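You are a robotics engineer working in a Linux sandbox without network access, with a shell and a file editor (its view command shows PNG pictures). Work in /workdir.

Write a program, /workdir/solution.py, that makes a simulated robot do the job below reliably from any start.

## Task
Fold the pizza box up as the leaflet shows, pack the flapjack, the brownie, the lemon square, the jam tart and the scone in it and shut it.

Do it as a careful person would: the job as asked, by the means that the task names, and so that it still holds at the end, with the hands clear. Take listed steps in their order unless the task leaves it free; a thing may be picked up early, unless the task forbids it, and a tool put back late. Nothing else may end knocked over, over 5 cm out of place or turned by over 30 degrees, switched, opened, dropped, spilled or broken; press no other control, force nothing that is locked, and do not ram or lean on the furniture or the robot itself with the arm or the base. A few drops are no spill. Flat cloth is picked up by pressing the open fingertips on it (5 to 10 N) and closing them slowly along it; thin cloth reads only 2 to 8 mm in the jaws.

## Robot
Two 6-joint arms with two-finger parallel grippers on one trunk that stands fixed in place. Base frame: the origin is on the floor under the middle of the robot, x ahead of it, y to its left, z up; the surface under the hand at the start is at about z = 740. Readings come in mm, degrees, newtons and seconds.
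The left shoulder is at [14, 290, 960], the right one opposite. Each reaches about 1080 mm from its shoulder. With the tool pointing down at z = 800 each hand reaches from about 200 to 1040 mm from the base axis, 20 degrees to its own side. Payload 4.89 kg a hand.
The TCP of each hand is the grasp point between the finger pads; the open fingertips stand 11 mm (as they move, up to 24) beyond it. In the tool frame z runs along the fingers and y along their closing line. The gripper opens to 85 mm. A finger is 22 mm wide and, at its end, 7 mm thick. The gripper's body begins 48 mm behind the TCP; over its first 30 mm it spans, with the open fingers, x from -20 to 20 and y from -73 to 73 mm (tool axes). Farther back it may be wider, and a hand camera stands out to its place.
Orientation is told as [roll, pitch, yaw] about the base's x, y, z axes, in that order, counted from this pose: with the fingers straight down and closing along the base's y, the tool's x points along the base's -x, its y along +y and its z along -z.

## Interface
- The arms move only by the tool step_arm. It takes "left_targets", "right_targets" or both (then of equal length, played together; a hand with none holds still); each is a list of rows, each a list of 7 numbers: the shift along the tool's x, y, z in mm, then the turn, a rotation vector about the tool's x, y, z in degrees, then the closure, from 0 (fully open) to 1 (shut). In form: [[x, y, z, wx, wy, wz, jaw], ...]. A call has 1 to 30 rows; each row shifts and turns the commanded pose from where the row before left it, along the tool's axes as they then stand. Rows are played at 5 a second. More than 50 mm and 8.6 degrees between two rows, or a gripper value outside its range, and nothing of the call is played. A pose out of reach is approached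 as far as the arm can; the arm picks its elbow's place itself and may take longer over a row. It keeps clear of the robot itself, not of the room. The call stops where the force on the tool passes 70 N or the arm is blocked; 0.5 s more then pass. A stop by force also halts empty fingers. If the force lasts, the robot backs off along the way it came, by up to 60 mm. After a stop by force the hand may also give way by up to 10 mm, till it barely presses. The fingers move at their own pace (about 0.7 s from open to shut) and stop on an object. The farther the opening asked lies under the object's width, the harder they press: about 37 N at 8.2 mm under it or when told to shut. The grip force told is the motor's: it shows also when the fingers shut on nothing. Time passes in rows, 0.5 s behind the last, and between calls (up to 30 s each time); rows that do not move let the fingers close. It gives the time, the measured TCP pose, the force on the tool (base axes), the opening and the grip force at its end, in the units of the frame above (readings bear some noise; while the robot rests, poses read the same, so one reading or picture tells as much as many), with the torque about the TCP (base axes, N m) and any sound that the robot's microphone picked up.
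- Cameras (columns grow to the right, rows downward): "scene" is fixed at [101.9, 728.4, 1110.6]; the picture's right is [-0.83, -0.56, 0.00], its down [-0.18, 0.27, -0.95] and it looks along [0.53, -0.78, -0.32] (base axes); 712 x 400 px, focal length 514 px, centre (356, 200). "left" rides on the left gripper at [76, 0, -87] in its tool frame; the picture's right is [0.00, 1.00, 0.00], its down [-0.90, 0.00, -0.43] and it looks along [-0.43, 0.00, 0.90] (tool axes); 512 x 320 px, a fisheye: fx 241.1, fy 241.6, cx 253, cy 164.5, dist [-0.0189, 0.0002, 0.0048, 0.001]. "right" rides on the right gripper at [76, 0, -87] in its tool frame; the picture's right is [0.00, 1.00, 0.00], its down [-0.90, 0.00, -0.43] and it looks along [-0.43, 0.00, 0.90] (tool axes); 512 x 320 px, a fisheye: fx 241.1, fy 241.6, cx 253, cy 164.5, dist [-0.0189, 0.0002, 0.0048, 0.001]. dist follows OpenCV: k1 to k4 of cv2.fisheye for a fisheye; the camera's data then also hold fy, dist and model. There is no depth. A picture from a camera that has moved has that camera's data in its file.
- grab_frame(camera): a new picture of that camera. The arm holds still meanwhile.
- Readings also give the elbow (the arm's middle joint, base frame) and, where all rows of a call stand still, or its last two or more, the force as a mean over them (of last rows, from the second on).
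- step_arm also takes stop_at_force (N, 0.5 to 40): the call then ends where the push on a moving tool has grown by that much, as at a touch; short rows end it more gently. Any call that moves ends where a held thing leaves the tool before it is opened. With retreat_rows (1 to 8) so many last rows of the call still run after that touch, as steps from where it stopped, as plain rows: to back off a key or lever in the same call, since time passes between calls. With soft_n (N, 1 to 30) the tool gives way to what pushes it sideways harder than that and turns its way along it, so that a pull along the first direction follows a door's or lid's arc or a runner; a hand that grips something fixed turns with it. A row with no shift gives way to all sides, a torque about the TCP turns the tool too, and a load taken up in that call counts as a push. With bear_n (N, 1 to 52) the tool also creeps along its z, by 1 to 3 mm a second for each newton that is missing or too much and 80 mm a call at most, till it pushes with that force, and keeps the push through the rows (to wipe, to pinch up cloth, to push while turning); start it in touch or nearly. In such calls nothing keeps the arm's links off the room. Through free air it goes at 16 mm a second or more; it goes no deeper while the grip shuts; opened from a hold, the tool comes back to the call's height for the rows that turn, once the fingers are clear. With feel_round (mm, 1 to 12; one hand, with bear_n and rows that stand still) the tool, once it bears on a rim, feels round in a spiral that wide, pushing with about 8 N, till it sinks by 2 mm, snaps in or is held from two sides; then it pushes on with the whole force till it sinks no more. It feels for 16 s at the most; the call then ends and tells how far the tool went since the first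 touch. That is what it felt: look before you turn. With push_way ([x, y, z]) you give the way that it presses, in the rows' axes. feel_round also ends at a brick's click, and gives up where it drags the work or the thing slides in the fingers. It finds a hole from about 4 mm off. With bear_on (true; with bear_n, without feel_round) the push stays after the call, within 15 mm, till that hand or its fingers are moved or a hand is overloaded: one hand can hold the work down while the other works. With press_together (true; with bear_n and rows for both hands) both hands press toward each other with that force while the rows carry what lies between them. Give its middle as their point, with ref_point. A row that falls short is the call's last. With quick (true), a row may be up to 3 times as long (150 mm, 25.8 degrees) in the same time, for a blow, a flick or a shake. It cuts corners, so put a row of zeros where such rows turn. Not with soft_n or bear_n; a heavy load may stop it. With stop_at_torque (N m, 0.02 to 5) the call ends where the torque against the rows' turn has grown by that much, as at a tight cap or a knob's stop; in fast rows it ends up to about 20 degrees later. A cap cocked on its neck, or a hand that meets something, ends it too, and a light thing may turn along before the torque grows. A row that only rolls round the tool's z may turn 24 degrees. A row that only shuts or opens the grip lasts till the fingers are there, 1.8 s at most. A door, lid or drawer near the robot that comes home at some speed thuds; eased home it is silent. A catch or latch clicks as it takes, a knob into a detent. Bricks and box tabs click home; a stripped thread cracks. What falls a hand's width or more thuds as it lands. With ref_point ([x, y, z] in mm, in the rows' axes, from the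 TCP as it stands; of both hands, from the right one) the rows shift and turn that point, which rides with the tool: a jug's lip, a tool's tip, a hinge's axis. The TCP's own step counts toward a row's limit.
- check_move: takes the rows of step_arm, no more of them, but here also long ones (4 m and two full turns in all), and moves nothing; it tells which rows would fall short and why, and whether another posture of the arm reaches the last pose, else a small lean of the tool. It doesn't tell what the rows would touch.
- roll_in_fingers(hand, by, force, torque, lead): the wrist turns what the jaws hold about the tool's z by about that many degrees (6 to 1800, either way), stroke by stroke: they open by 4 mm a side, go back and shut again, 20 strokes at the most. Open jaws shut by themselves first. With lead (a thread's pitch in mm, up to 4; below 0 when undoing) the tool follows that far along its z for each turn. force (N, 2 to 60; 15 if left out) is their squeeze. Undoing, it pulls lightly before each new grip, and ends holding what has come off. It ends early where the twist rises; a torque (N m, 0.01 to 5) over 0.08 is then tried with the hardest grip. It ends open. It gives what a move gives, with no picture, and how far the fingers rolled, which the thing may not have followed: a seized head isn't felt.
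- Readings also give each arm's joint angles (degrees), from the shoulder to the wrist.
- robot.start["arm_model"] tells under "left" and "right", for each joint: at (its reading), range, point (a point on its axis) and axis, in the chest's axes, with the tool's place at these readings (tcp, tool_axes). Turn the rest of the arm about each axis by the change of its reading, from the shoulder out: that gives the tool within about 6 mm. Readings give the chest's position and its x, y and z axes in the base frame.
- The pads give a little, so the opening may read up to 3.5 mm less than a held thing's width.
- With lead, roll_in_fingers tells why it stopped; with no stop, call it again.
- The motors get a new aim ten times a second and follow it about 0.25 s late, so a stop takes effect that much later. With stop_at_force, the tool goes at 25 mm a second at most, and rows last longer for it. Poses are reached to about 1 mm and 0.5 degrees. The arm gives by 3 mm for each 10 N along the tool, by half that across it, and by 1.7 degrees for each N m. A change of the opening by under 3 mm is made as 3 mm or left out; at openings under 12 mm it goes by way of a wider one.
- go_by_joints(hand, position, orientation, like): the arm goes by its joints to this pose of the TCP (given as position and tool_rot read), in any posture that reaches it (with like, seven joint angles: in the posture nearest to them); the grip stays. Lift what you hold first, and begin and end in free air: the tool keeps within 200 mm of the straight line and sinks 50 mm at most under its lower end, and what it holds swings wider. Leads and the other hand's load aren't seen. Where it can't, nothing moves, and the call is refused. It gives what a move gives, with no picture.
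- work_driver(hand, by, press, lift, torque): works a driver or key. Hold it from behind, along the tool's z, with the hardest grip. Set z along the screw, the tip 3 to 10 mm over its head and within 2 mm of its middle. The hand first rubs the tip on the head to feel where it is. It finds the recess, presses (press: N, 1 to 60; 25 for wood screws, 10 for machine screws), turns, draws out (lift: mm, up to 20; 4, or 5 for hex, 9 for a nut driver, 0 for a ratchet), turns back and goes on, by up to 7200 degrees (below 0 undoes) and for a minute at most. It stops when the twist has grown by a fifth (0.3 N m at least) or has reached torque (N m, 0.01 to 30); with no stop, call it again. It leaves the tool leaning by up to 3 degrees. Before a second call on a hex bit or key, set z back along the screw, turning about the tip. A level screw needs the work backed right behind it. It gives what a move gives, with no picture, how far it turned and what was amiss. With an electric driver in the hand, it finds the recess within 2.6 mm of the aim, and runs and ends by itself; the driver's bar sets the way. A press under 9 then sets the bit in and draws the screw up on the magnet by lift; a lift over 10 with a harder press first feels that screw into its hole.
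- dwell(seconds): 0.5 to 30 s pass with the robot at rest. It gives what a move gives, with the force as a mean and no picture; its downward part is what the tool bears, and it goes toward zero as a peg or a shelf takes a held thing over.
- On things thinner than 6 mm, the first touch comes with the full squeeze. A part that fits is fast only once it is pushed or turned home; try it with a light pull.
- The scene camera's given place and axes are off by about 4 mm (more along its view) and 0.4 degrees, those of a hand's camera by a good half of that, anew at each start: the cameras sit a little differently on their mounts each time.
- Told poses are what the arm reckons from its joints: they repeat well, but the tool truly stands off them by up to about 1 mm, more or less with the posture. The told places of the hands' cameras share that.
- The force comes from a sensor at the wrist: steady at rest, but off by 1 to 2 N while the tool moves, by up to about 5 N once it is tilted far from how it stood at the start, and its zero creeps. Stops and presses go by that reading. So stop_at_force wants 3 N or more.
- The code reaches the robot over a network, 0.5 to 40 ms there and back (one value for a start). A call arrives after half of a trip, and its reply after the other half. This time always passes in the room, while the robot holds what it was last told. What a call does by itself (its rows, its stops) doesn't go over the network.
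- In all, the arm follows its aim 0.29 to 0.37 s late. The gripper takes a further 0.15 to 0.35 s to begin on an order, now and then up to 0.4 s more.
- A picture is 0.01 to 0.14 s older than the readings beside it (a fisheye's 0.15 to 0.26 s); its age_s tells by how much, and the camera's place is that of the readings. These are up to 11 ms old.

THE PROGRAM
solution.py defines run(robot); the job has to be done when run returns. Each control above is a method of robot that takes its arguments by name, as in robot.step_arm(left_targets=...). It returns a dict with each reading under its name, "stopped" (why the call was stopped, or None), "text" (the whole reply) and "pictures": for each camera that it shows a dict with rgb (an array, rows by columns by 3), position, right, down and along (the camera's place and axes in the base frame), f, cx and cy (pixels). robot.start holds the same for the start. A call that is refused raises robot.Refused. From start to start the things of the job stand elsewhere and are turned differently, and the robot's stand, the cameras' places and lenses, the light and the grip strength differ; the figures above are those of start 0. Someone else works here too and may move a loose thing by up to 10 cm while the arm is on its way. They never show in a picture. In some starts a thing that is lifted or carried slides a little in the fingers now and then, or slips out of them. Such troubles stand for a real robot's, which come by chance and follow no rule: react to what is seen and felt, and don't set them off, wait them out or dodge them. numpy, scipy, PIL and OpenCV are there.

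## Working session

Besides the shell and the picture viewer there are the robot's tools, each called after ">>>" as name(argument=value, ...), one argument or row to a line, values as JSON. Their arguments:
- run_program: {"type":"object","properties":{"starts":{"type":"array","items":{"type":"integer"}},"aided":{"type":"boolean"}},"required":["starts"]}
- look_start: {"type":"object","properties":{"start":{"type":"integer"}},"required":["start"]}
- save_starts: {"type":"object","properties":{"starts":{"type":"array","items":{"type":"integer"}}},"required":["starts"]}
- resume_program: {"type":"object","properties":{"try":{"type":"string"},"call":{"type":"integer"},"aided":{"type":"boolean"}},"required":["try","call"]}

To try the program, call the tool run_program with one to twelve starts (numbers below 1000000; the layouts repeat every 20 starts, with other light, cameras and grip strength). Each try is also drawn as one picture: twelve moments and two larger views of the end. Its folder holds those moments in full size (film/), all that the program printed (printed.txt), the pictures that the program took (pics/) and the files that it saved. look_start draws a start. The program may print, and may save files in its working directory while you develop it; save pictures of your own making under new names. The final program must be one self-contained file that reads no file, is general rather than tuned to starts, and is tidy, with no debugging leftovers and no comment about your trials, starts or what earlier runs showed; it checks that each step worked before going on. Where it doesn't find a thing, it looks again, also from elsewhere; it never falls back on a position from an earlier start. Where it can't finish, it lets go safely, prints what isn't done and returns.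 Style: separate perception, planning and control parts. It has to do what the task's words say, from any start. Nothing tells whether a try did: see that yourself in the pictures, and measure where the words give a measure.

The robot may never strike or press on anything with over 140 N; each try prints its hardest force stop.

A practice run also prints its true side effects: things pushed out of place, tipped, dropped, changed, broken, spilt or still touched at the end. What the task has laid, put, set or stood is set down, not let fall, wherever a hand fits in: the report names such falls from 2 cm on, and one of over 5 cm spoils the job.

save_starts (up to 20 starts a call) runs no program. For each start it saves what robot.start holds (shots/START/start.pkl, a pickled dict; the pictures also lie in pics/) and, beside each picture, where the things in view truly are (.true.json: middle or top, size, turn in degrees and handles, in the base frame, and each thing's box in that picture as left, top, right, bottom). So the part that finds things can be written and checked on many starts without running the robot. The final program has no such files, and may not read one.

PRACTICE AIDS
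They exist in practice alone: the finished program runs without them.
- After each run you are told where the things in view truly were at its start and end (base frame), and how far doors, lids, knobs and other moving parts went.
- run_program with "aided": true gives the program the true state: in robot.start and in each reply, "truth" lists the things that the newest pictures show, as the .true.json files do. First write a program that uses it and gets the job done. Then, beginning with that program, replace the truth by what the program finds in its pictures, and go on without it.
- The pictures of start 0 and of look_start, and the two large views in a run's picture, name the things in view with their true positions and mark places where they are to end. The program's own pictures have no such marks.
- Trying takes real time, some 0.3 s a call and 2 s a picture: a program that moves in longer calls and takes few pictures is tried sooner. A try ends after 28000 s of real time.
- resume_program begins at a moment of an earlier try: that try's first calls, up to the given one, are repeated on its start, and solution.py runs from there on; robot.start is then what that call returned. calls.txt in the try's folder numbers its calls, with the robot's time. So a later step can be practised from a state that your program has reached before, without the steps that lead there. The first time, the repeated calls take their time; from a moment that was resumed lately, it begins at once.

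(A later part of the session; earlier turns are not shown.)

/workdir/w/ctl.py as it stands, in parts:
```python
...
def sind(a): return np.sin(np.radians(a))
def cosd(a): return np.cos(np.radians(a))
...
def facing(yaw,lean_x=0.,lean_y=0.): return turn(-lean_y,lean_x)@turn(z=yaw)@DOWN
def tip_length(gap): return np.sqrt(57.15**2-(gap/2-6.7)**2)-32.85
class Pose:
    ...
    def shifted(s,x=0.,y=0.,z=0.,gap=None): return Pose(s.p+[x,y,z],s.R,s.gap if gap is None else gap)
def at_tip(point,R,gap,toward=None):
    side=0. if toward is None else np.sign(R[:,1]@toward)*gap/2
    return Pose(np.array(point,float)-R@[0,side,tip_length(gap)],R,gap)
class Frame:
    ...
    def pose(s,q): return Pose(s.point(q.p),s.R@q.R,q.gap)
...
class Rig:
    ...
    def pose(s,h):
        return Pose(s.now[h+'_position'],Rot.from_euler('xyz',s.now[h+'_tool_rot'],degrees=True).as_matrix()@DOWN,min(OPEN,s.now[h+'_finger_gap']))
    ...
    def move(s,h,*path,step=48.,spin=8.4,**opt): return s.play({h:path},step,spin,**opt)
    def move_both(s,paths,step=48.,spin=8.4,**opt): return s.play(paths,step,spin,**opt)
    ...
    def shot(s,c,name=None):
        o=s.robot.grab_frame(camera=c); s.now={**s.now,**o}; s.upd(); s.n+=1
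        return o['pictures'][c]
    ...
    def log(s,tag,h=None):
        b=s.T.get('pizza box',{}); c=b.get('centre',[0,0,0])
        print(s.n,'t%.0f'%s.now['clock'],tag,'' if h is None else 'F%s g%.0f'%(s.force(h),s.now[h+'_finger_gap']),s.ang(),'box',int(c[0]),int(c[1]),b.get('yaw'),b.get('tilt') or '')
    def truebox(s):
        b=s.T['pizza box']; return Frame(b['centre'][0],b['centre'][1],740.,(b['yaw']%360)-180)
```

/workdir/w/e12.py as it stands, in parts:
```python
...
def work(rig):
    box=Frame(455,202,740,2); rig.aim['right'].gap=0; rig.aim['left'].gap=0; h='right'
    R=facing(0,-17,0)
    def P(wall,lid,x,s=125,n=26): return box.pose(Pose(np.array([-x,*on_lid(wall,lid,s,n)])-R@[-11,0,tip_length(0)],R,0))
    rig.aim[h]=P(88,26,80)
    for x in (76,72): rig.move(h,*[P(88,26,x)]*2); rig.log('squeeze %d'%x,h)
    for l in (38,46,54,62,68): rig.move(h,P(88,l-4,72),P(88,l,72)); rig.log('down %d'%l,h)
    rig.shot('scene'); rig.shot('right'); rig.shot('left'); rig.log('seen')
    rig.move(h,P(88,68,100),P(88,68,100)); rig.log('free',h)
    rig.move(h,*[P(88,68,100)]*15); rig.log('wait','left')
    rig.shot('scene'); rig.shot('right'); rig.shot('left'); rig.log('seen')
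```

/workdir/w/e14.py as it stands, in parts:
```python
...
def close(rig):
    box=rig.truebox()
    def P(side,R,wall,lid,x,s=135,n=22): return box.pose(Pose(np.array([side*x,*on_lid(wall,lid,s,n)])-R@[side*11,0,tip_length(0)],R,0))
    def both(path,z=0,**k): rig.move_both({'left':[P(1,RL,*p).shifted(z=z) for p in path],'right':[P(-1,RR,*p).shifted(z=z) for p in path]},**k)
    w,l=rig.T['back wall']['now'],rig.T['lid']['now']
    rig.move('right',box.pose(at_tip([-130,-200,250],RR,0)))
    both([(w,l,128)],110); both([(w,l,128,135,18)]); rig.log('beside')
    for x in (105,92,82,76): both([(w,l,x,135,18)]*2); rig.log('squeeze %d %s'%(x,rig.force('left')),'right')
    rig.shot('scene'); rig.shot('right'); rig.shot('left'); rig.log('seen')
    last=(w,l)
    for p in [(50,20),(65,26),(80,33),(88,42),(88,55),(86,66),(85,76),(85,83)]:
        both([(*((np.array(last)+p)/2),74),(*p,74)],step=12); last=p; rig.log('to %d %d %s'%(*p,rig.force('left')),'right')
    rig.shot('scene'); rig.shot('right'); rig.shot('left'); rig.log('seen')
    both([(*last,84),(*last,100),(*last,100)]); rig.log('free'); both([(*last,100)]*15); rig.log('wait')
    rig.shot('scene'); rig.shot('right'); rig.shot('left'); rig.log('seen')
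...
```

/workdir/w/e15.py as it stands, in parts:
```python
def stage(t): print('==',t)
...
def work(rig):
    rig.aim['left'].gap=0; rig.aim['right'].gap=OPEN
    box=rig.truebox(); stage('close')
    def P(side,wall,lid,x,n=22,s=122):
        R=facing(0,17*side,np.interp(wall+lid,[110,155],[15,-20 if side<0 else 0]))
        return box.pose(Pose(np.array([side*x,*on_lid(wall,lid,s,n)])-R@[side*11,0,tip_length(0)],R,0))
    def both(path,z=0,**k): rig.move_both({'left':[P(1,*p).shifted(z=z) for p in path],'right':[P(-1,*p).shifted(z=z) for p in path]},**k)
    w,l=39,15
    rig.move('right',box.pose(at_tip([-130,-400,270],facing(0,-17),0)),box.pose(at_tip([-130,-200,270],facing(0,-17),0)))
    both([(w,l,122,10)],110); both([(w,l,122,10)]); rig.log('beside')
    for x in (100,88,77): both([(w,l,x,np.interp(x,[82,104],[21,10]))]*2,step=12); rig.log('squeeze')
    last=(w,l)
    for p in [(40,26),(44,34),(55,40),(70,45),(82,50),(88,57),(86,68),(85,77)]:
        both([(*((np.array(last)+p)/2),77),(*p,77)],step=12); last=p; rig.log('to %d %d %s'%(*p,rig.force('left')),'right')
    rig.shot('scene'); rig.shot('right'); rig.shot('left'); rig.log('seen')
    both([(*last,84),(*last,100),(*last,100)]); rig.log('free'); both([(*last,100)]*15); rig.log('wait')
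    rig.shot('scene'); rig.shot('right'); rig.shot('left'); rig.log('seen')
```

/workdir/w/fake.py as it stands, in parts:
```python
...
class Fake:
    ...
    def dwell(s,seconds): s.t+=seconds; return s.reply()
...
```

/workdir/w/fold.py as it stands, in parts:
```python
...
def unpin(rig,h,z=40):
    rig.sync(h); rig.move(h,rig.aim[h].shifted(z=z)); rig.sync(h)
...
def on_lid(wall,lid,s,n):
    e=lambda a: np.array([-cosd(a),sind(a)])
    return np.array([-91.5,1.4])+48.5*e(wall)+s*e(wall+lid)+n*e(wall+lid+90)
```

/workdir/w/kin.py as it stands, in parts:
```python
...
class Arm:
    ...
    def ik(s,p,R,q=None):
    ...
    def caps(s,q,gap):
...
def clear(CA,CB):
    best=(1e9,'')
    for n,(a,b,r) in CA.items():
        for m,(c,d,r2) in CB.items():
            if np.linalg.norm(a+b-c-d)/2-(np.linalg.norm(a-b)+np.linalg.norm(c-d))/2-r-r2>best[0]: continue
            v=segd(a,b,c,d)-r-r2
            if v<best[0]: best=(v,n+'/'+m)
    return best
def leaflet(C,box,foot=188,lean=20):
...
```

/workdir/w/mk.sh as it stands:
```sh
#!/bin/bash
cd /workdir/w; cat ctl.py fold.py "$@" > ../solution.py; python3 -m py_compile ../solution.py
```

```bash
cd /workdir/w; cat > q2.py <<'E'
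import numpy as np
from scipy.optimize import brentq
e=lambda a: np.array([-np.cos(np.radians(a)),np.sin(np.radians(a))])
cross=lambda a,b: a[1]*b[0]-a[0]*b[1]
A=np.array([-91.5,1.4])
def pt(bw,l,s,n): return A+48.5*e(bw)+s*e(bw+l)+n*e(bw+l+90)
def inv(C,s,n):
    d=C-A; r=np.linalg.norm(d); q=np.hypot(s,n); c=(r*r-48.5**2-q*q)/(2*48.5*q); k=np.degrees(np.arccos(np.clip(c,-1,1)))
    l=k-np.degrees(np.arctan2(n,s)); bw=np.degrees(np.arctan2(d[1],-d[0])-np.arctan2(q*np.sin(np.radians(k)),48.5+q*c)); return bw,l
def sim(path,rb,rl,pl,W,mu,My=250,tau=40,s=122,n=22,ds=0,dn=0):
    y=0; out=[]; b0=rb-.22*-(pt(rb,rl,95,8)-A)[0]/(My/(90-rb)); P=np.array([(b0,rl)]+path); C0=pt(b0,rl,s+ds,n+dn); fmax=0; hit=0
    def force(C,y):
        bw,l=inv(C-[y,0],s+ds,n+dn); B=A+48.5*e(bw); c=C-[y,0]; G=B+95*e(bw+l)+8*e(bw+l+90); g=np.array([0,-.22])
        Mb=My*np.clip((bw-rb)/(90-rb),-1,1)+200*max(0,bw-91); Ml=My*np.clip((l-rl)/(pl-rl),-1,1)
        J=np.array([[(c-A)[1],-(c-A)[0]],[(c-B)[1],-(c-B)[0]]]); return np.linalg.solve(J,[Mb+tau-cross(G-A,g),Ml+tau-cross(G-B,g)]),bw,l
    for t in np.linspace(0,len(P)-1,150)[1:]:
        p=[np.interp(t,range(len(P)),P[:,k]) for k in (0,1)]; C=C0+pt(*p,s,n)-pt(b0,rl,s,n)
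        for i in range(400):
            F,bw,l=force(C,y)
            if abs(F[0])<=mu*(W-F[1]): break
            y+=.1*np.sign(F[0])
        fmax=max(fmax,np.linalg.norm(F)); ear=np.array([-89,48.])-A-48.5*e(bw); se,ne=ear@e(bw+l),ear@e(bw+l+90)
        hit=max(hit,41.5*np.sqrt(max(0,1-(max(0,52-se)/45)**2))-ne if se>7 else 0)
    return '%4.0f/%2.0f/%.0f/%.0f'%(y,bw,fmax,hit)
for rb,rl,pl,path in ((45,16,36,[(40,26),(44,34),(55,40),(70,45),(82,50),(88,57),(86,68),(85,77)]),
   (48,24,47,[(46,34),(55,41),(70,46),(82,52),(86,59),(86,68),(85,77)]),(48,24,47,[(52,32),(62,38),(74,43),(84,50),(86,59),(86,68),(85,77)]),
   (48,32,60,[(50,41),(60,46),(73,51),(83,58),(86,68),(85,77)]),(48,38,72,[(54,45),(65,50),(76,55),(84,62),(86,70),(85,77)])):
    print(rb,rl,pl,' slide/BW/Fmax/ear')
    for W,mu,My in ((.6,.45,250),(2.1,.45,250),(2.1,.35,250),(2.1,.35,330),(1.6,.3,330)):
        print('   ',W,mu,My,*[sim(path,rb,rl,pl,W,mu,My,ds=a,dn=b) for a,b in ((0,0),(6,0),(-6,0),(0,6),(0,-6))])
E
python3 q2.py
```

```text
45 16 36  slide/BW/Fmax/ear
    0.6 0.45 250   11/72/10/21    3/72/10/20   20/71/10/22   16/71/9/19  273/12/2/0
    2.1 0.45 250    0/85/9/0    0/75/9/17    4/90/9/0    2/87/7/0    0/80/11/12
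    2.1 0.35 250    4/81/9/9    4/70/9/21    4/90/8/0    3/87/7/0    9/69/10/25
    2.1 0.35 330    6/78/12/13    3/72/12/20    5/88/11/0    2/87/9/0    7/72/13/22
    1.6 0.3 330  277/11/2/0  278/12/2/0  276/10/2/0  282/10/3/0  272/12/2/0
48 24 47  slide/BW/Fmax/ear
    0.6 0.45 250    0/85/5/0    0/77/6/15    2/91/5/0    1/90/3/0    0/79/8/13
    2.1 0.45 250    0/85/5/0    0/77/6/15    2/91/5/0    1/90/3/0    0/79/8/13
    2.1 0.35 250    0/85/5/0    0/77/6/15    2/91/5/0    1/90/3/0    0/79/8/13
    2.1 0.35 330    0/85/7/0    0/77/8/15    2/91/6/0    1/90/5/0    0/79/10/13
    1.6 0.3 330    0/85/7/0   -1/77/8/14    2/91/6/0    1/90/5/0    0/79/10/13
48 24 47  slide/BW/Fmax/ear
    0.6 0.45 250    0/85/4/0    0/77/5/15    2/91/3/0    4/86/3/0    0/79/6/13
    2.1 0.45 250    0/85/4/0    0/77/5/15    2/91/3/0    2/88/3/0    0/79/6/13
    2.1 0.35 250    0/85/4/0    0/77/5/15    2/91/3/0    3/87/3/0    0/79/6/13
    2.1 0.35 330    0/85/5/0    0/77/6/15    2/91/4/0    3/87/4/0    0/79/8/13
    1.6 0.3 330    0/85/5/0   -1/77/6/14    2/91/4/0    4/86/4/0    0/79/8/13
48 32 60  slide/BW/Fmax/ear
    0.6 0.45 250    0/85/3/0    0/78/3/13    1/91/2/0    4/86/2/0    0/79/4/13
    2.1 0.45 250    0/85/3/0    0/78/3/13    1/91/3/0    2/88/2/0    0/79/4/13
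    2.1 0.35 250    0/85/3/0    0/78/3/13    1/91/2/0    3/87/2/0    0/79/4/13
    2.1 0.35 330    0/85/4/0    0/78/4/13    1/91/3/0    4/86/3/0    0/79/6/13
    1.6 0.3 330    0/85/4/0    0/78/4/13    1/91/3/0    5/85/3/0    0/79/6/13
48 38 72  slide/BW/Fmax/ear
    0.6 0.45 250    2/83/2/4    0/79/3/12    5/86/2/4    9/81/2/8    0/79/3/13
    2.1 0.45 250    0/85/2/2    0/79/3/12    2/89/2/1    6/84/2/1    0/79/3/13
    2.1 0.35 250    0/84/2/2    0/79/3/12    3/88/2/2    7/82/2/3    0/79/3/13
    2.1 0.35 330    1/84/3/3    0/79/3/12    4/87/3/3    8/82/3/6    0/79/4/13
    1.6 0.3 330    2/82/3/5    0/79/3/12    5/86/3/4    9/80/3/8    0/79/4/13
```

```bash
cd /workdir/w
python3 - <<'E'
s=open('e15.py').read()
s=s.replace("rig.aim['right'].gap=OPEN\n    box=rig.truebox(); stage('close')","""rig.aim['right'].gap=0
    box=Frame(455,202,740,2); h='right'
    e=lambda a: np.array([-cosd(a),sind(a)]); RH=facing(0,0,-40); LH=facing(0,0,40)
    T=lambda y,z: box.pose(at_tip([0,y,z],RH,0))
    F=lambda a: T(*(np.array([-91.5,1.4])+203*e(a)))
    O=lambda a,r=152: T(*(np.array([-91.5,49.9])+r*e(a)+8*e(a-90)))
    rig.move(h,O(138),O(147),O(147)); rig.log('over'); rig.now=rig.robot.dwell(seconds=8)
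    rig.move(h,*[O(a) for a in range(135,100,-15)],F(90),F(75),F(60),F(45)); rig.shot('scene'); rig.log('rest')
    unpin(rig,'left',20); rig.move('left',box.pose(at_tip([0,120,130],LH,0)),box.pose(at_tip([125,-30,250],facing(0,17,15),0)))
    rig.shot('scene'); rig.shot('right'); rig.shot('left'); rig.log('seen')
    box=rig.truebox(); stage('close')""")
s=s.replace("w,l=39,15","w,l=rig.T['back wall']['now'],rig.T['lid']['now']").replace("[-130,-400,270]","[-130,-300,240]").replace(",box.pose(at_tip([-130,-200,270],facing(0,-17),0))","")
s=s.replace("[(40,26),(44,34),(55,40),(70,45),(82,50),(88,57),(86,68),(85,77)]","[(w+5,l+10),(60,43),(73,48),(83,54),(87,61),(86,69),(85,77)]").replace("[110,155],[15,","[110,155],[25,").replace("facing(0,-17),0","facing(0,-17,10),0")
open('e15.py','w').write(s)
E
./mk.sh e15.py
```

```text
(no output)
```

>>> resume_program(
  try="049_start14",
  call=172,
  aided=true,
)

```text
start 14: the program ran to its end; ended at 317 s after 11 calls; force stops 0; side effects: none; picture: runs/054_start14/film.png
truly, at the start (base frame, mm): pizza box middle [445.0, 200.0, 741.0], turned -180.0 degrees; flapjack middle [381.0, -394.0, 753.0], turned 111.0 degrees; pizza box inside top [445.0, 198.0, 743.0], turned -180.0 degrees; brownie middle [395.0, -324.0, 754.0], turned 117.0 degrees; lemon square middle [463.0, -345.0, 754.0], turned 123.0 degrees; jam tart middle [478.0, -276.0, 753.0], turned 129.0 degrees; scone middle [546.0, -296.0, 754.0], turned 135.0 degrees; box leaflet middle [730.0, 49.0, 873.0], turned -89.0 degrees; pizza box left back ear middle [555.0, 85.0, 741.0], turned to 0.0 degrees (shut 90.0, open 0.0); pizza box left side middle [556.0, 200.0, 741.0], turned to 0.0 degrees (shut 90.0, open 0.0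); pizza box back wall middle [445.0, 84.0, 741.0], turned to -0.0 degrees (shut 90.0, open 0.0); pizza box left lid wing middle [546.0, -30.0, 741.0], turned to 0.0 degrees (shut 90.0, open 0.0); cake tray middle [450.0, -322.0, 746.0], turned -59.0 degrees; pizza box lid middle [445.0, -26.0, 741.0], turned to 0.0 degrees (shut 90.0, open 0.0); pizza box left front ear middle [555.0, 317.0, 741.0], turned to -0.0 degrees (shut 90.0, open 0.0); pizza box right back ear middle [335.0, 85.0, 741.0], turned to 0.0 degrees (shut 90.0, open 0.0)
truly, at the end (base frame, mm): pizza box middle [455.0, 203.0, 741.0], turned -178.0 degrees; flapjack middle [381.0, -394.0, 753.0], turned 111.0 degrees; pizza box inside top [455.0, 201.0, 743.0], turned -178.0 degrees; brownie middle [395.0, -324.0, 754.0], turned 117.0 degrees; lemon square middle [463.0, -345.0, 754.0], turned 123.0 degrees; jam tart middle [478.0, -276.0, 753.0], turned 129.0 degrees; scone middle [546.0, -296.0, 754.0], turned 135.0 degrees; pizza box lid flap middle [460.0, 44.0, 942.0], turned to 103.0 degrees (shut 90.0, open 0.0); pizza box right lid wing middle [363.0, 58.0, 864.0], turned to 38.7 degrees (shut 90.0, open 0.0); pizza box left lid wing middle [556.0, 64.0, 864.0], turned to 39.0 degrees (shut 90.0, open 0.0); pizza box lid middle [460.0, 51.0, 858.0], turned to 27.5 degrees (shut 90.0, open 0.0); box leaflet middle [730.0, 49.0, 873.0], turned -89.0 degrees; pizza box left back ear middle [517.0, 118.0, 765.0], turned to 92.2 degrees (shut 90.0, open 0.0); pizza box right back ear middle [398.0, 115.0, 765.0], turned to 94.9 degrees (shut 90.0, open 0.0); pizza box left side middle [541.0, 206.0, 766.0], turned to 90.4 degrees (shut 90.0, open 0.0); pizza box back wall middle [459.0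, 94.0, 759.0], turned to 44.7 degrees (shut 90.0, open 0.0)
truly, parts that move: pizza box left back ear turns from 90 (shut) to 0 (open) degrees: 0 at the start, 0 to 92.2 on the way, 92.2 at the end; pizza box left side turns from 90 (shut) to 0 (open) degrees: 0 at the start, 0 to 90.6 on the way, 90.4 at the end; pizza box back wall turns from 90 (shut) to 0 (open) degrees: -0 at the start, -0.1 to 44.7 on the way, 44.7 at the end; pizza box left lid wing turns from 90 (shut) to 0 (open) degrees: 0 at the start, 0 to 45.1 on the way, 39 at the end; pizza box lid turns from 90 (shut) to 0 (open) degrees: 0 at the start, 0 to 53.5 on the way, 27.5 at the end; pizza box left front ear turns from 90 (shut) to 0 (open) degrees: -0 at the start, -0 to 89.6 on the way, 89.6 at the end; pizza box right back ear turns from 90 (shut) to 0 (open) degrees: 0 at the start, 0 to 94.9 on the way, 94.9 at the end; pizza box lid flap turns from 90 (shut) to 0 (open) degrees: 102.9 at the start, 101.4 to 107.6 on the way, 103 at the end
1 t297 over  FW=90 IW=85 LFE=90 LLW=39 FAR=90 L=53 LF=103 RLW=39 NEAR=90 WT=95 box 455 202 -178.0 1
3 t308 rest  L=28 box 455 202 -178.0 
8 t312 seen  BW=45 LBE=92 RBE=95 WT=94 box 455 203 -178.0 
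== close
  NOTE 10 ['right hand out of reach, approached as far as the arm can: row 4 (row 4: the arm would meet the other arm; short by 11.0 mm and 1.0 degrees)']
TROUBLE reach
10 t317 end   box 455 203 -178.0
```

```bash
cd /workdir/w
cat > c2.py <<'E'
import sys; sys.path.insert(0,'/workdir/w')
exec(open('/workdir/w/ctl.py').read()); exec(open('/workdir/w/fold.py').read())
from fake import *
def solve(f,h,q):
    A=f.arm[h]; p0,R0_=f.cmd[h]; w=Rot.from_matrix(R0_.T@q.R).as_rotvec(); j=A.q0.copy()
    for t in np.linspace(0,1,8)[1:]: j,e=A.ik(p0+(q.p-p0)*t,R0_@Rot.from_rotvec(w*t).as_matrix(),j)
    C,W=A.caps(j,q.gap); return C,np.linalg.norm((W-A.P[0])[:2]),e
def test(n,lr,ll,wall=45,lid=28,x=110,z=0,out=8,yr=0,yl=0,d=(0,0)):
    f=Fake(n); box=Rig(f).truebox(); box.o+=[*d,0]
    def P(side,lean,yaw):
        R=facing(yaw,out*side,lean); return box.pose(Pose(np.array([side*(x+11),*on_lid(wall,lid,122,15)])-R@[0,0,tip_length(0)],R,0)).shifted(z=z)
    L,rl,e1=solve(f,'left',P(1,ll,yl)); R,rr,e2=solve(f,'right',P(-1,lr,yr))
    return '%4.0f%s%s%s'%(clear(L,R)[0],'r' if min(rl,rr)<280 else ' ','k' if max(e1,e2)>1 else ' ','L' if leaflet(L,box.o)[0]<10 else ' ')
if __name__=='__main__':
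    print('calib',test(14,25,25,z=110,x=122,out=17,d=(10,3)))
    for lr in (0,10,20):
        for ll in (15,35): print(lr,ll,'|',*[test(n,lr,ll) for n in (0,1,2,3,4,9,14,15,17,18,19)],'|',*[test(n,lr,ll,x=78,out=15) for n in (1,9,18)])
    for wall,lid in ((73,48),(85,77)):
      for lr in (0,-10,-20):
        for ll in (0,20): print(wall,lr,ll,'|',*[test(n,lr,ll,wall,lid,78,0,15) for n in (0,1,2,3,4,9,14,15,17,18,19)])
E
python3 c2.py
```

```text
calib   27   
0 15 |  138      89     124     113     138     100     138     138     133     115     104    |   89     100     107   
0 35 |  148      76     121     106     148      80     148     148     146     109      94    |   77      91     111   
10 15 |  118      73     104      90     135      73     129     133     111      95      87    |   76      74     101   
10 35 |  133      57      95      78     141      58     134     141     119      92      77    |   58      60      95   
20 15 |  105      53      86      77     122      60     109     127      89      66      65    |   58      61      73   
20 35 |  115      40      81      65     121      41     105     130     108      68      57    |   45      44      75   
73 0 0 |  104      47      87      71     104      51     104     104     100      74      66   
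73 0 20 |  109      34      81      59     109      33     104     109     109      75      57   
73 -10 0 |  106      68     104      86     106      62     106     106     106     105      89   
73 -10 20 |  115      52      97      75     115      34     115     115     115      96      77   
73 -20 0 |  109      85     109     109     109      64     110     109     109     109     106   
73 -20 20 |  123      71     123      87     123      37     123     123     123     117      97   
85 0 0 |  104      28      71      47      85      19      85     104     100      80      56   
85 0 20 |  109      10      61      33      76       1      74      99     109      67      41   
85 -10 0 |  106      45      94      67     106      35     106     106     106      97      73   
85 -10 20 |  115      30      79      49     102      14      99     115     115      88      61   
85 -20 0 |  109      63     109      82     109      51     109     109     109     110      93   
85 -20 20 |  123      45      99      69     115      29     119     123     123     105      78   
```

```bash
cd /workdir/w; python3 - <<'E'
exec(open('c2.py').read().split("if __name__")[0])
import kin
old=clear
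def clear(a,b):
    v=old(a,b); print('   ',round(v[0]),v[1],end=''); return v
for z in (0,40,70,110):
    print(z,end=''); [test(n,l,l,z=z,x=122,out=o,d=(10,3)) for n,l,o in ((14,25,17),(14,20,8),(1,20,8),(9,20,8),(9,10,8),(18,20,8))]; print()
E
```

```text
0    42 upper/w3    95 upper/w3    38 upper/w2    43 upper/w3    60 upper/w3    57 upper/w2
40    36 upper/w3    93 upper/w3    39 upper/w2    48 upper/w3    63 upper/w3    51 upper/w2
70    33 upper/w3    92 upper/w3    40 upper/w2    51 upper/w3    66 upper/w3    47 upper/w2
110    27 upper/w3    86 elbow/w3    41 upper/w2    56 upper/w3    69 upper/w3    33 elbow/w2
```

```bash
cd /workdir/w
cat > e15.py <<'E'
def stage(t): print('==',t)
def run(robot):
    rig=Rig(robot)
    try: work(rig)
    except Trouble as e: print('TROUBLE',e); rig.log('end')
def work(rig):
    rig.aim['left'].gap=0; rig.aim['right'].gap=0
    box=Frame(455,203,740,2); stage('close')
    def P(side,wall,lid,x,n=22,s=122):
        R=facing(0,np.interp(x,[78,95],[15,7])*side,np.interp(wall+lid,[100,155],[10,-20] if side<0 else [20,0]))
        return box.pose(Pose(np.array([side*x,*on_lid(wall,lid,s,n)])-R@[side*11,0,tip_length(0)],R,0))
    def both(path,z=0,**k): rig.move_both({'left':[P(1,*p).shifted(z=z) for p in path],'right':[P(-1,*p).shifted(z=z) for p in path]},**k)
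    w,l=45,28
    rig.move('right',box.pose(at_tip([-140,-260,230],facing(0,-7,0),0)))
    both([(w,l,135,8)],60); both([(w,l,128,8)]); rig.log('beside')
    for x in (102,90,77): both([(w,l,x,np.interp(x,[82,108],[22,8]))]*2,step=12); rig.log('squeeze')
    last=(w,l)
    for p in [(w+5,l+10),(60,44),(73,49),(83,55),(87,62),(86,69),(85,77)]:
        both([(*((np.array(last)+p)/2),77),(*p,77)],step=12); last=p; rig.log('to %d %d %s'%(*p,rig.force('left')),'right')
    rig.shot('scene'); rig.shot('right'); rig.shot('left'); rig.log('seen')
    both([(*last,84),(*last,100),(*last,100)]); rig.log('free'); both([(*last,100)]*15); rig.log('wait')
    rig.shot('scene'); rig.shot('right'); rig.shot('left'); rig.log('seen')
E
./mk.sh e15.py
```

```text
(no output)
```

>>> resume_program(
  try="054_start14",
  call=180,
  aided=true,
)

```text
start 14: the program ran to its end; ended at 335 s after 21 calls; force stops 0; side effects: bake box lid is still touched; bake box flap is still touched; picture: runs/055_start14/film.png
truly, at the start (base frame, mm): pizza box middle [445.0, 200.0, 741.0], turned -180.0 degrees; flapjack middle [381.0, -394.0, 753.0], turned 111.0 degrees; pizza box inside top [445.0, 198.0, 743.0], turned -180.0 degrees; brownie middle [395.0, -324.0, 754.0], turned 117.0 degrees; lemon square middle [463.0, -345.0, 754.0], turned 123.0 degrees; jam tart middle [478.0, -276.0, 753.0], turned 129.0 degrees; scone middle [546.0, -296.0, 754.0], turned 135.0 degrees; box leaflet middle [730.0, 49.0, 873.0], turned -89.0 degrees; pizza box left back ear middle [555.0, 85.0, 741.0], turned to 0.0 degrees (shut 90.0, open 0.0); pizza box left side middle [556.0, 200.0, 741.0], turned to 0.0 degrees (shut 90.0, open 0.0); pizza box back wall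 middle [445.0, 84.0, 741.0], turned to -0.0 degrees (shut 90.0, open 0.0); pizza box left lid wing middle [546.0, -30.0, 741.0], turned to 0.0 degrees (shut 90.0, open 0.0); cake tray middle [450.0, -322.0, 746.0], turned -59.0 degrees; pizza box lid middle [445.0, -26.0, 741.0], turned to 0.0 degrees (shut 90.0, open 0.0); pizza box left front ear middle [555.0, 317.0, 741.0], turned to -0.0 degrees (shut 90.0, open 0.0); pizza box right back ear middle [335.0, 85.0, 741.0], turned to 0.0 degrees (shut 90.0, open 0.0)
truly, at the end (base frame, mm): pizza box middle [452.0, 248.0, 744.0], turned -176.0 degrees; flapjack middle [381.0, -394.0, 753.0], turned 111.0 degrees; pizza box inside top [452.0, 246.0, 746.0], turned -176.0 degrees; brownie middle [395.0, -324.0, 754.0], turned 117.0 degrees; lemon square middle [463.0, -345.0, 754.0], turned 123.0 degrees; pizza box right lid wing middle [368.0, 179.0, 849.0], turned to 81.0 degrees (shut 90.0, open 0.0); pizza box left lid wing middle [538.0, 189.0, 855.0], turned to 79.6 degrees (shut 90.0, open 0.0); pizza box left side middle [538.0, 253.0, 771.0], turned to 89.0 degrees (shut 90.0, open 0.0); pizza box right side middle [365.0, 243.0, 766.0], turned to 89.0 degrees (shut 90.0, open 0.0); pizza box left back ear middle [516.0, 165.0, 771.0], turned to 92.1 degrees (shut 90.0, open 0.0); pizza box right back ear middle [397.0, 159.0, 767.0], turned to 94.8 degrees (shut 90.0, open 0.0); pizza box lid middle [454.0, 166.0, 858.0], turned to 67.6 degrees (shut 90.0, open 0.0); pizza box lid flap middle [449.0, 216.0, 917.0], turned to 120.9 degrees (shut 90.0, open 0.0); pizza box left front ear middle [503.0, 340.0, 771.0], turned to 89.6 degrees (shut 90.0, open 0.0); pizza box back wall middle [458.0, 141.0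, 763.0], turned to 50.1 degrees (shut 90.0, open 0.0); pizza box wall top middle [445.0, 336.0, 792.0], turned to 89.0 degrees (shut 90.0, open 0.0)
truly, parts that move: pizza box left back ear turns from 90 (shut) to 0 (open) degrees: 0 at the start, 0 to 107.7 on the way, 92.1 at the end; pizza box left side turns from 90 (shut) to 0 (open) degrees: 0 at the start, 0 to 90.6 on the way, 89 at the end; pizza box back wall turns from 90 (shut) to 0 (open) degrees: -0 at the start, -0 to 50.6 on the way, 50.1 at the end; pizza box left lid wing turns from 90 (shut) to 0 (open) degrees: 0 at the start, 0 to 99.9 on the way, 79.6 at the end; pizza box lid turns from 90 (shut) to 0 (open) degrees: 0 at the start, 0 to 76.3 on the way, 67.6 at the end; pizza box left front ear turns from 90 (shut) to 0 (open) degrees: -0 at the start, -0 to 89.6 on the way, 89.6 at the end; pizza box right back ear turns from 90 (shut) to 0 (open) degrees: 0 at the start, 0 to 108.8 on the way, 94.8 at the end; pizza box wall top turns from 90 (shut) to 0 (open) degrees: 95 at the start, 89 to 95 on the way, 89 at the end
== close
3 t318 beside  BW=45 LBE=92 LLW=39 FAR=90 L=28 LF=103 RBE=95 RLW=39 WT=94 box 455 203 -178.0 
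4 t319 squeeze  BW=42 LLW=56 RLW=56 box 455 203 -178.0 
5 t320 squeeze  LLW=75 RLW=75 box 456 203 -178.0 
6 t321 squeeze  LLW=98 RLW=99 box 455 204 -178.0 
7 t323 to 50 38 [ 4.8 -0.3 -0.3] F[-6.3 -2.2  0.4] g0 BW=44 box 454 235 -178.0 
8 t324 to 60 44 [ 5.4 -0.7  1.9] F[-5.7 -2.3  0.6] g0 BW=40 LLW=100 L=44 RLW=98 NEAR=90 box 453 253 -178.0 
9 t326 to 73 49 [ 4.2 -0.9  2.1] F[-3.9 -0.6  1.3] g0 BW=37 LLW=99 L=66 box 453 253 -178.0 
10 t327 to 83 55 [ 3.3 -0.8  1. ] F[-3.   0.1  0.8] g0 BW=41 LBE=108 LLW=98 L=76 RBE=109 box 453 253 -178.0 
11 t328 to 87 62 [1.7 0.3 0.9] F[-1.7  0.4 -0.3] g0 BW=50 LBE=92 LLW=85 L=66 RBE=95 RLW=85 box 452 249 -177.0 
12 t329 to 86 69 [ 3.  -0.1  1.9] F[-1.4  0.2  2.8] g0 LLW=84 L=67 box 452 248 -176.0 
13 t330 to 85 77 [2.1 0.3 2. ] F[-2.  -5.2 26.2] g0 LLW=82 RLW=87 NEAR=91 box 452 248 -176.0 
16 t330 seen  IW=86 LFE=90 box 452 248 -176.0 
17 t332 free  LLW=81 FAR=89 LF=121 RLW=83 NEAR=89 WT=90 box 452 248 -176.0 2
18 t335 wait  LLW=80 RLW=81 WT=89 box 452 248 -176.0 2
21 t335 seen   box 452 248 -176.0 2
```

```bash
cd /workdir/w
python3 - <<'E'
s=open('e15.py').read()
a=s.index("    for p in [(w+5"); b=s.index("    rig.shot('scene')")
s=s[:a]+"""    for p in [(w+2,l+10),(50,48),(60,50),(73,52),(83,55),(90,60),(92,69),(92,77)]:
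        both([(*((np.array(last)+p)/2),77),(*p,77)],step=12); last=p; rig.log('to %d %d %s %s'%(*p,rig.force('left'),rig.now['left_wrist_torque']),'right')
        box.o[1]=rig.truebox().o[1]
"""+s[b:]
s=s.replace("np.interp(wall+lid,[100,155],[10,-20] if side<0 else [20,0])","np.interp(wall+lid,[73,98,120,165],[5,18,10,-20] if side<0 else [10,35,35,0])")
open('e15.py','w').write(s)
E
./mk.sh e15.py
```

```text
(no output)
```

>>> resume_program(
  try="054_start14",
  call=180,
  aided=true,
)

```text
start 14: the program ran to its end; ended at 337 s after 22 calls; force stops 0; side effects: none; picture: runs/056_start14/film.png
truly, at the start (base frame, mm): pizza box middle [445.0, 200.0, 741.0], turned -180.0 degrees; flapjack middle [381.0, -394.0, 753.0], turned 111.0 degrees; pizza box inside top [445.0, 198.0, 743.0], turned -180.0 degrees; brownie middle [395.0, -324.0, 754.0], turned 117.0 degrees; lemon square middle [463.0, -345.0, 754.0], turned 123.0 degrees; jam tart middle [478.0, -276.0, 753.0], turned 129.0 degrees; scone middle [546.0, -296.0, 754.0], turned 135.0 degrees; box leaflet middle [730.0, 49.0, 873.0], turned -89.0 degrees; pizza box left back ear middle [555.0, 85.0, 741.0], turned to 0.0 degrees (shut 90.0, open 0.0); pizza box left side middle [556.0, 200.0, 741.0], turned to 0.0 degrees (shut 90.0, open 0.0); pizza box back wall middle [445.0, 84.0, 741.0], turned to -0.0 degrees (shut 90.0, open 0.0); pizza box left lid wing middle [546.0, -30.0, 741.0], turned to 0.0 degrees (shut 90.0, open 0.0); cake tray middle [450.0, -322.0, 746.0], turned -59.0 degrees; pizza box lid middle [445.0, -26.0, 741.0], turned to 0.0 degrees (shut 90.0, open 0.0); pizza box left front ear middle [555.0, 317.0, 741.0], turned to -0.0 degrees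 (shut 90.0, open 0.0); pizza box right back ear middle [335.0, 85.0, 741.0], turned to 0.0 degrees (shut 90.0, open 0.0)
truly, at the end (base frame, mm): pizza box middle [456.0, 198.0, 741.0], turned -177.0 degrees; flapjack middle [381.0, -394.0, 753.0], turned 111.0 degrees; brownie middle [395.0, -324.0, 754.0], turned 117.0 degrees; pizza box right lid wing middle [374.0, 194.0, 796.0], turned to 87.6 degrees (shut 90.0, open 0.0); pizza box left lid wing middle [539.0, 203.0, 796.0], turned to 87.8 degrees (shut 90.0, open 0.0); pizza box right side middle [370.0, 193.0, 766.0], turned to 89.7 degrees (shut 90.0, open 0.0); pizza box left side middle [543.0, 203.0, 766.0], turned to 90.0 degrees (shut 90.0, open 0.0); pizza box lid middle [457.0, 190.0, 813.0], turned to 73.4 degrees (shut 90.0, open 0.0); pizza box lid flap middle [452.0, 274.0, 818.0], turned to 102.8 degrees (shut 90.0, open 0.0); pizza box wall top middle [451.0, 286.0, 789.0], turned to 93.5 degrees (shut 90.0, open 0.0); pizza box inner wall middle [452.0, 283.0, 765.0], turned to 85.6 degrees (shut 90.0, open 0.0); pizza box right back ear middle [401.0, 109.0, 766.0], turned to 94.7 degrees (shut 90.0, open 0.0); pizza box front wall middle [451.0, 290.0, 766.0], turned to 89.4 degrees (shut 90.0, open 0.0); pizza box back wall middle [461.0, 107.0, 766.0], turned to 90.6 degrees (shut 90.0, open 0.0); box leaflet middle [730.0, 49.0, 873.0], turned -89.0 degrees
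truly, parts that move: pizza box left back ear turns from 90 (shut) to 0 (open) degrees: 0 at the start, 0 to 92.2 on the way, 92.1 at the end; pizza box left side turns from 90 (shut) to 0 (open) degrees: 0 at the start, 0 to 90.4 on the way, 90 at the end; pizza box back wall turns from 90 (shut) to 0 (open) degrees: -0 at the start, -0 to 90.6 on the way, 90.6 at the end; pizza box left lid wing turns from 90 (shut) to 0 (open) degrees: 0 at the start, 0 to 98.5 on the way, 87.8 at the end; pizza box lid turns from 90 (shut) to 0 (open) degrees: 0 at the start, 0 to 73.5 on the way, 73.4 at the end; pizza box left front ear turns from 90 (shut) to 0 (open) degrees: -0 at the start, -0 to -0 on the way, -0 at the end; pizza box right back ear turns from 90 (shut) to 0 (open) degrees: 0 at the start, 0 to 94.9 on the way, 94.7 at the end; pizza box lid flap turns from 90 (shut) to 0 (open) degrees: 103 at the start, 102.8 to 103 on the way, 102.8 at the end
== close
3 t318 beside  BW=45 LBE=92 LLW=39 FAR=90 L=28 LF=103 RBE=95 RLW=39 WT=94 box 455 203 -178.0 
4 t319 squeeze  BW=43 LLW=55 RLW=55 box 455 202 -178.0 
5 t320 squeeze  LLW=73 RLW=75 box 455 202 -178.0 
6 t321 squeeze  LLW=97 RLW=99 box 456 203 -178.0 
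7 t323 to 47 38 [ 5.3 -0.6  0.2] [0.12, -0.26, 0.1] F[-6.4 -2.7  2.1] g0 BW=47 LLW=98 L=35 NEAR=90 box 454 204 -178.0 
8 t324 to 50 48 [ 4.5 -1.3  1.3] [0.15, -0.19, 0.11] F[-6.  -3.   2.2] g0 BW=50 L=45 RLW=100 box 454 205 -177.0 
9 t326 to 60 50 [ 4.1 -1.7  0.7] [0.22, -0.19, 0.08] F[-4.8 -1.8  1.5] g0 BW=60 L=48 box 454 205 -177.0 
10 t327 to 73 52 [ 4.1 -0.8  0.2] [0.12, -0.18, 0.08] F[-4.4 -1.7  0.9] g0 LLW=97 L=50 box 454 205 -177.0 
11 t328 to 83 55 [ 3.4 -0.1  0.5] [0.13, -0.16, 0.06] F[-4.4 -0.9  1.1] g0 LLW=96 L=53 box 454 204 -177.0 
12 t330 to 90 60 [ 3.4 -0.7  0.7] [0.09, -0.2, 0.05] F[-3.2 -0.3 -0.4] g0 FW=89 IW=86 LLW=95 L=57 box 454 203 -177.0 
13 t331 to 92 69 [3.1 0.1 0.1] [0.04, -0.16, 0.06] F[-2.9 -0.1 -0.6] g0 L=66 box 455 201 -177.0 
14 t332 to 92 77 [3.3 1.1 1.8] [-0.07, -0.09, 0.06] F[-3.   0.1 -0.8] g0 L=74 box 454 199 -177.0 
17 t332 seen  BW=91 box 454 199 -177.0 
18 t334 free  LLW=88 RLW=88 box 456 198 -177.0 
19 t337 wait   box 456 198 -177.0 
22 t337 seen   box 456 198 -177.0
```

```bash
cd /workdir/w
cat > e16.py <<'E'
def stage(t): print('==',t)
def run(robot):
    rig=Rig(robot)
    try: work(rig)
    except Trouble as e: print('TROUBLE',e); rig.log('end')
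def work(rig):
    rig.aim['left'].gap=0; rig.aim['right'].gap=0
    box=Frame(456,198,740,3); stage('press'); h='left'
    rig.move_both({'left':[rig.aim['left'].shifted(z=70)],'right':[rig.aim['right'].shifted(x=-10,z=70),rig.aim['right'].shifted(x=-20,y=-200,z=150)]})
    T=lambda l: box.pose(at_tip([0,*on_lid(90.5,l,135,-1.4)],facing(0),0))
    rig.move(h,T(70).shifted(z=25),T(70))
    for l in (76,80,85,88,90,92): rig.move(h,T(l),T(l),step=5); rig.log('press %d'%l,h)
    rig.move(h,T(92).shifted(z=20)); rig.log('free')
    rig.move(h,box.pose(at_tip([0,100,200],facing(0,20),0)))
    rig.now=rig.robot.dwell(seconds=20)
    rig.shot('scene'); rig.shot('right'); rig.shot('left'); rig.log('seen')
E
./mk.sh e16.py
```

```text
(no output)
```

>>> resume_program(
  try="056_start14",
  call=199,
  aided=true,
)

```text
start 14: the program ran to its end; ended at 371 s after 14 calls; force stops 0; side effects: none; picture: runs/057_start14/film.png
truly, at the start (base frame, mm): pizza box middle [445.0, 200.0, 741.0], turned -180.0 degrees; flapjack middle [381.0, -394.0, 753.0], turned 111.0 degrees; pizza box inside top [445.0, 198.0, 743.0], turned -180.0 degrees; brownie middle [395.0, -324.0, 754.0], turned 117.0 degrees; lemon square middle [463.0, -345.0, 754.0], turned 123.0 degrees; jam tart middle [478.0, -276.0, 753.0], turned 129.0 degrees; scone middle [546.0, -296.0, 754.0], turned 135.0 degrees; box leaflet middle [730.0, 49.0, 873.0], turned -89.0 degrees; pizza box left back ear middle [555.0, 85.0, 741.0], turned to 0.0 degrees (shut 90.0, open 0.0); pizza box left side middle [556.0, 200.0, 741.0], turned to 0.0 degrees (shut 90.0, open 0.0); pizza box back wall middle [445.0, 84.0, 741.0], turned to -0.0 degrees (shut 90.0, open 0.0); pizza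 box left lid wing middle [546.0, -30.0, 741.0], turned to 0.0 degrees (shut 90.0, open 0.0); cake tray middle [450.0, -322.0, 746.0], turned -59.0 degrees; pizza box lid middle [445.0, -26.0, 741.0], turned to 0.0 degrees (shut 90.0, open 0.0); pizza box left front ear middle [555.0, 317.0, 741.0], turned to -0.0 degrees (shut 90.0, open 0.0); pizza box right back ear middle [335.0, 85.0, 741.0], turned to 0.0 degrees (shut 90.0, open 0.0)
truly, at the end (base frame, mm): flapjack middle [381.0, -394.0, 753.0], turned 111.0 degrees; pizza box inside top [456.0, 198.0, 743.0], turned -177.0 degrees; brownie middle [395.0, -324.0, 754.0], turned 117.0 degrees; lemon square middle [463.0, -345.0, 754.0], turned 123.0 degrees; jam tart middle [478.0, -276.0, 753.0], turned 129.0 degrees; scone middle [546.0, -296.0, 754.0], turned 135.0 degrees; pizza box wall top middle [451.0, 288.0, 789.0], turned to 93.5 degrees (shut 90.0, open 0.0); pizza box front wall middle [451.0, 291.0, 766.0], turned to 89.4 degrees (shut 90.0, open 0.0); pizza box inner wall middle [451.0, 284.0, 765.0], turned to 85.6 degrees (shut 90.0, open 0.0); pizza box lid middle [456.0, 195.0, 786.0], turned to 91.8 degrees (shut 90.0, open 0.0); pizza box left lid wing middle [538.0, 202.0, 767.0], turned to 87.8 degrees (shut 90.0, open 0.0); pizza box left side middle [542.0, 204.0, 766.0], turned to 89.9 degrees (shut 90.0, open 0.0); pizza box right lid wing middle [373.0, 193.0, 767.0], turned to 87.8 degrees (shut 90.0, open 0.0); pizza box right side middle [369.0, 194.0, 766.0], turned to 89.7 degrees (shut 90.0, open 0.0); pizza box back wall middle [461.0, 108.0, 766.0], turned to 90.6 degrees (shut 90.0, open 0.0); box leaflet middle [730.0, 49.0, 873.0], turned -89.0 degrees
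truly, parts that move: pizza box left back ear turns from 90 (shut) to 0 (open) degrees: 0 at the start, 0 to 92.2 on the way, 92.1 at the end; pizza box left side turns from 90 (shut) to 0 (open) degrees: 0 at the start, 0 to 90.4 on the way, 89.9 at the end; pizza box back wall turns from 90 (shut) to 0 (open) degrees: -0 at the start, -0 to 90.6 on the way, 90.6 at the end; pizza box left lid wing turns from 90 (shut) to 0 (open) degrees: 0 at the start, 0 to 98.5 on the way, 87.8 at the end; pizza box lid turns from 90 (shut) to 0 (open) degrees: 0 at the start, 0 to 91.8 on the way, 91.8 at the end; pizza box left front ear turns from 90 (shut) to 0 (open) degrees: -0 at the start, -0 to -0 on the way, -0 at the end; pizza box right back ear turns from 90 (shut) to 0 (open) degrees: 0 at the start, 0 to 94.9 on the way, 94.7 at the end; pizza box lid flap turns from 90 (shut) to 0 (open) degrees: 103 at the start, 102.6 to 103 on the way, 102.6 at the end
== press
3 t342 press 76 F[-0.1 -0.1  1.9] g0 BW=91 FW=89 IW=86 LBE=92 LLW=88 FAR=90 L=76 LF=103 RBE=95 RLW=88 NEAR=90 WT=94 box 456 198 -177.0 
4 t343 press 80 F[ 0.6 -0.7  2.2] g0 L=80 box 456 199 -177.0 
5 t345 press 85 F[ 0.4 -0.3  2.1] g0 L=85 box 456 199 -177.0 
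6 t346 press 88 F[-0.1  0.3  3. ] g0 L=88 box 456 199 -177.0 
7 t347 press 90 F[-0.8  0.1  3.4] g0 L=90 box 456 199 -177.0 
8 t348 press 92 F[ 0.2 -0.2  3.5] g0 L=92 box 456 199 -177.0 
9 t349 free   box 456 199 -177.0 
13 t370 seen   box 456 199 -177.0
```

```bash
cd /workdir/w; python3 - <<'E'
import cv2,glob,numpy as np
rows=[]
for r,k in (('056',-6),('057',-3)):
    f=sorted(glob.glob('/workdir/runs/%s*/pics/*.png'%r))[k:][:3]; ims=[cv2.imread(x) for x in f]
    rows.append(np.hstack([cv2.resize(ims[0][165:325,210:466],(512,320),interpolation=cv2.INTER_CUBIC),*ims[1:]]))
cv2.imwrite('t.png',np.vstack(rows))
E
```

```text
(no output)
```

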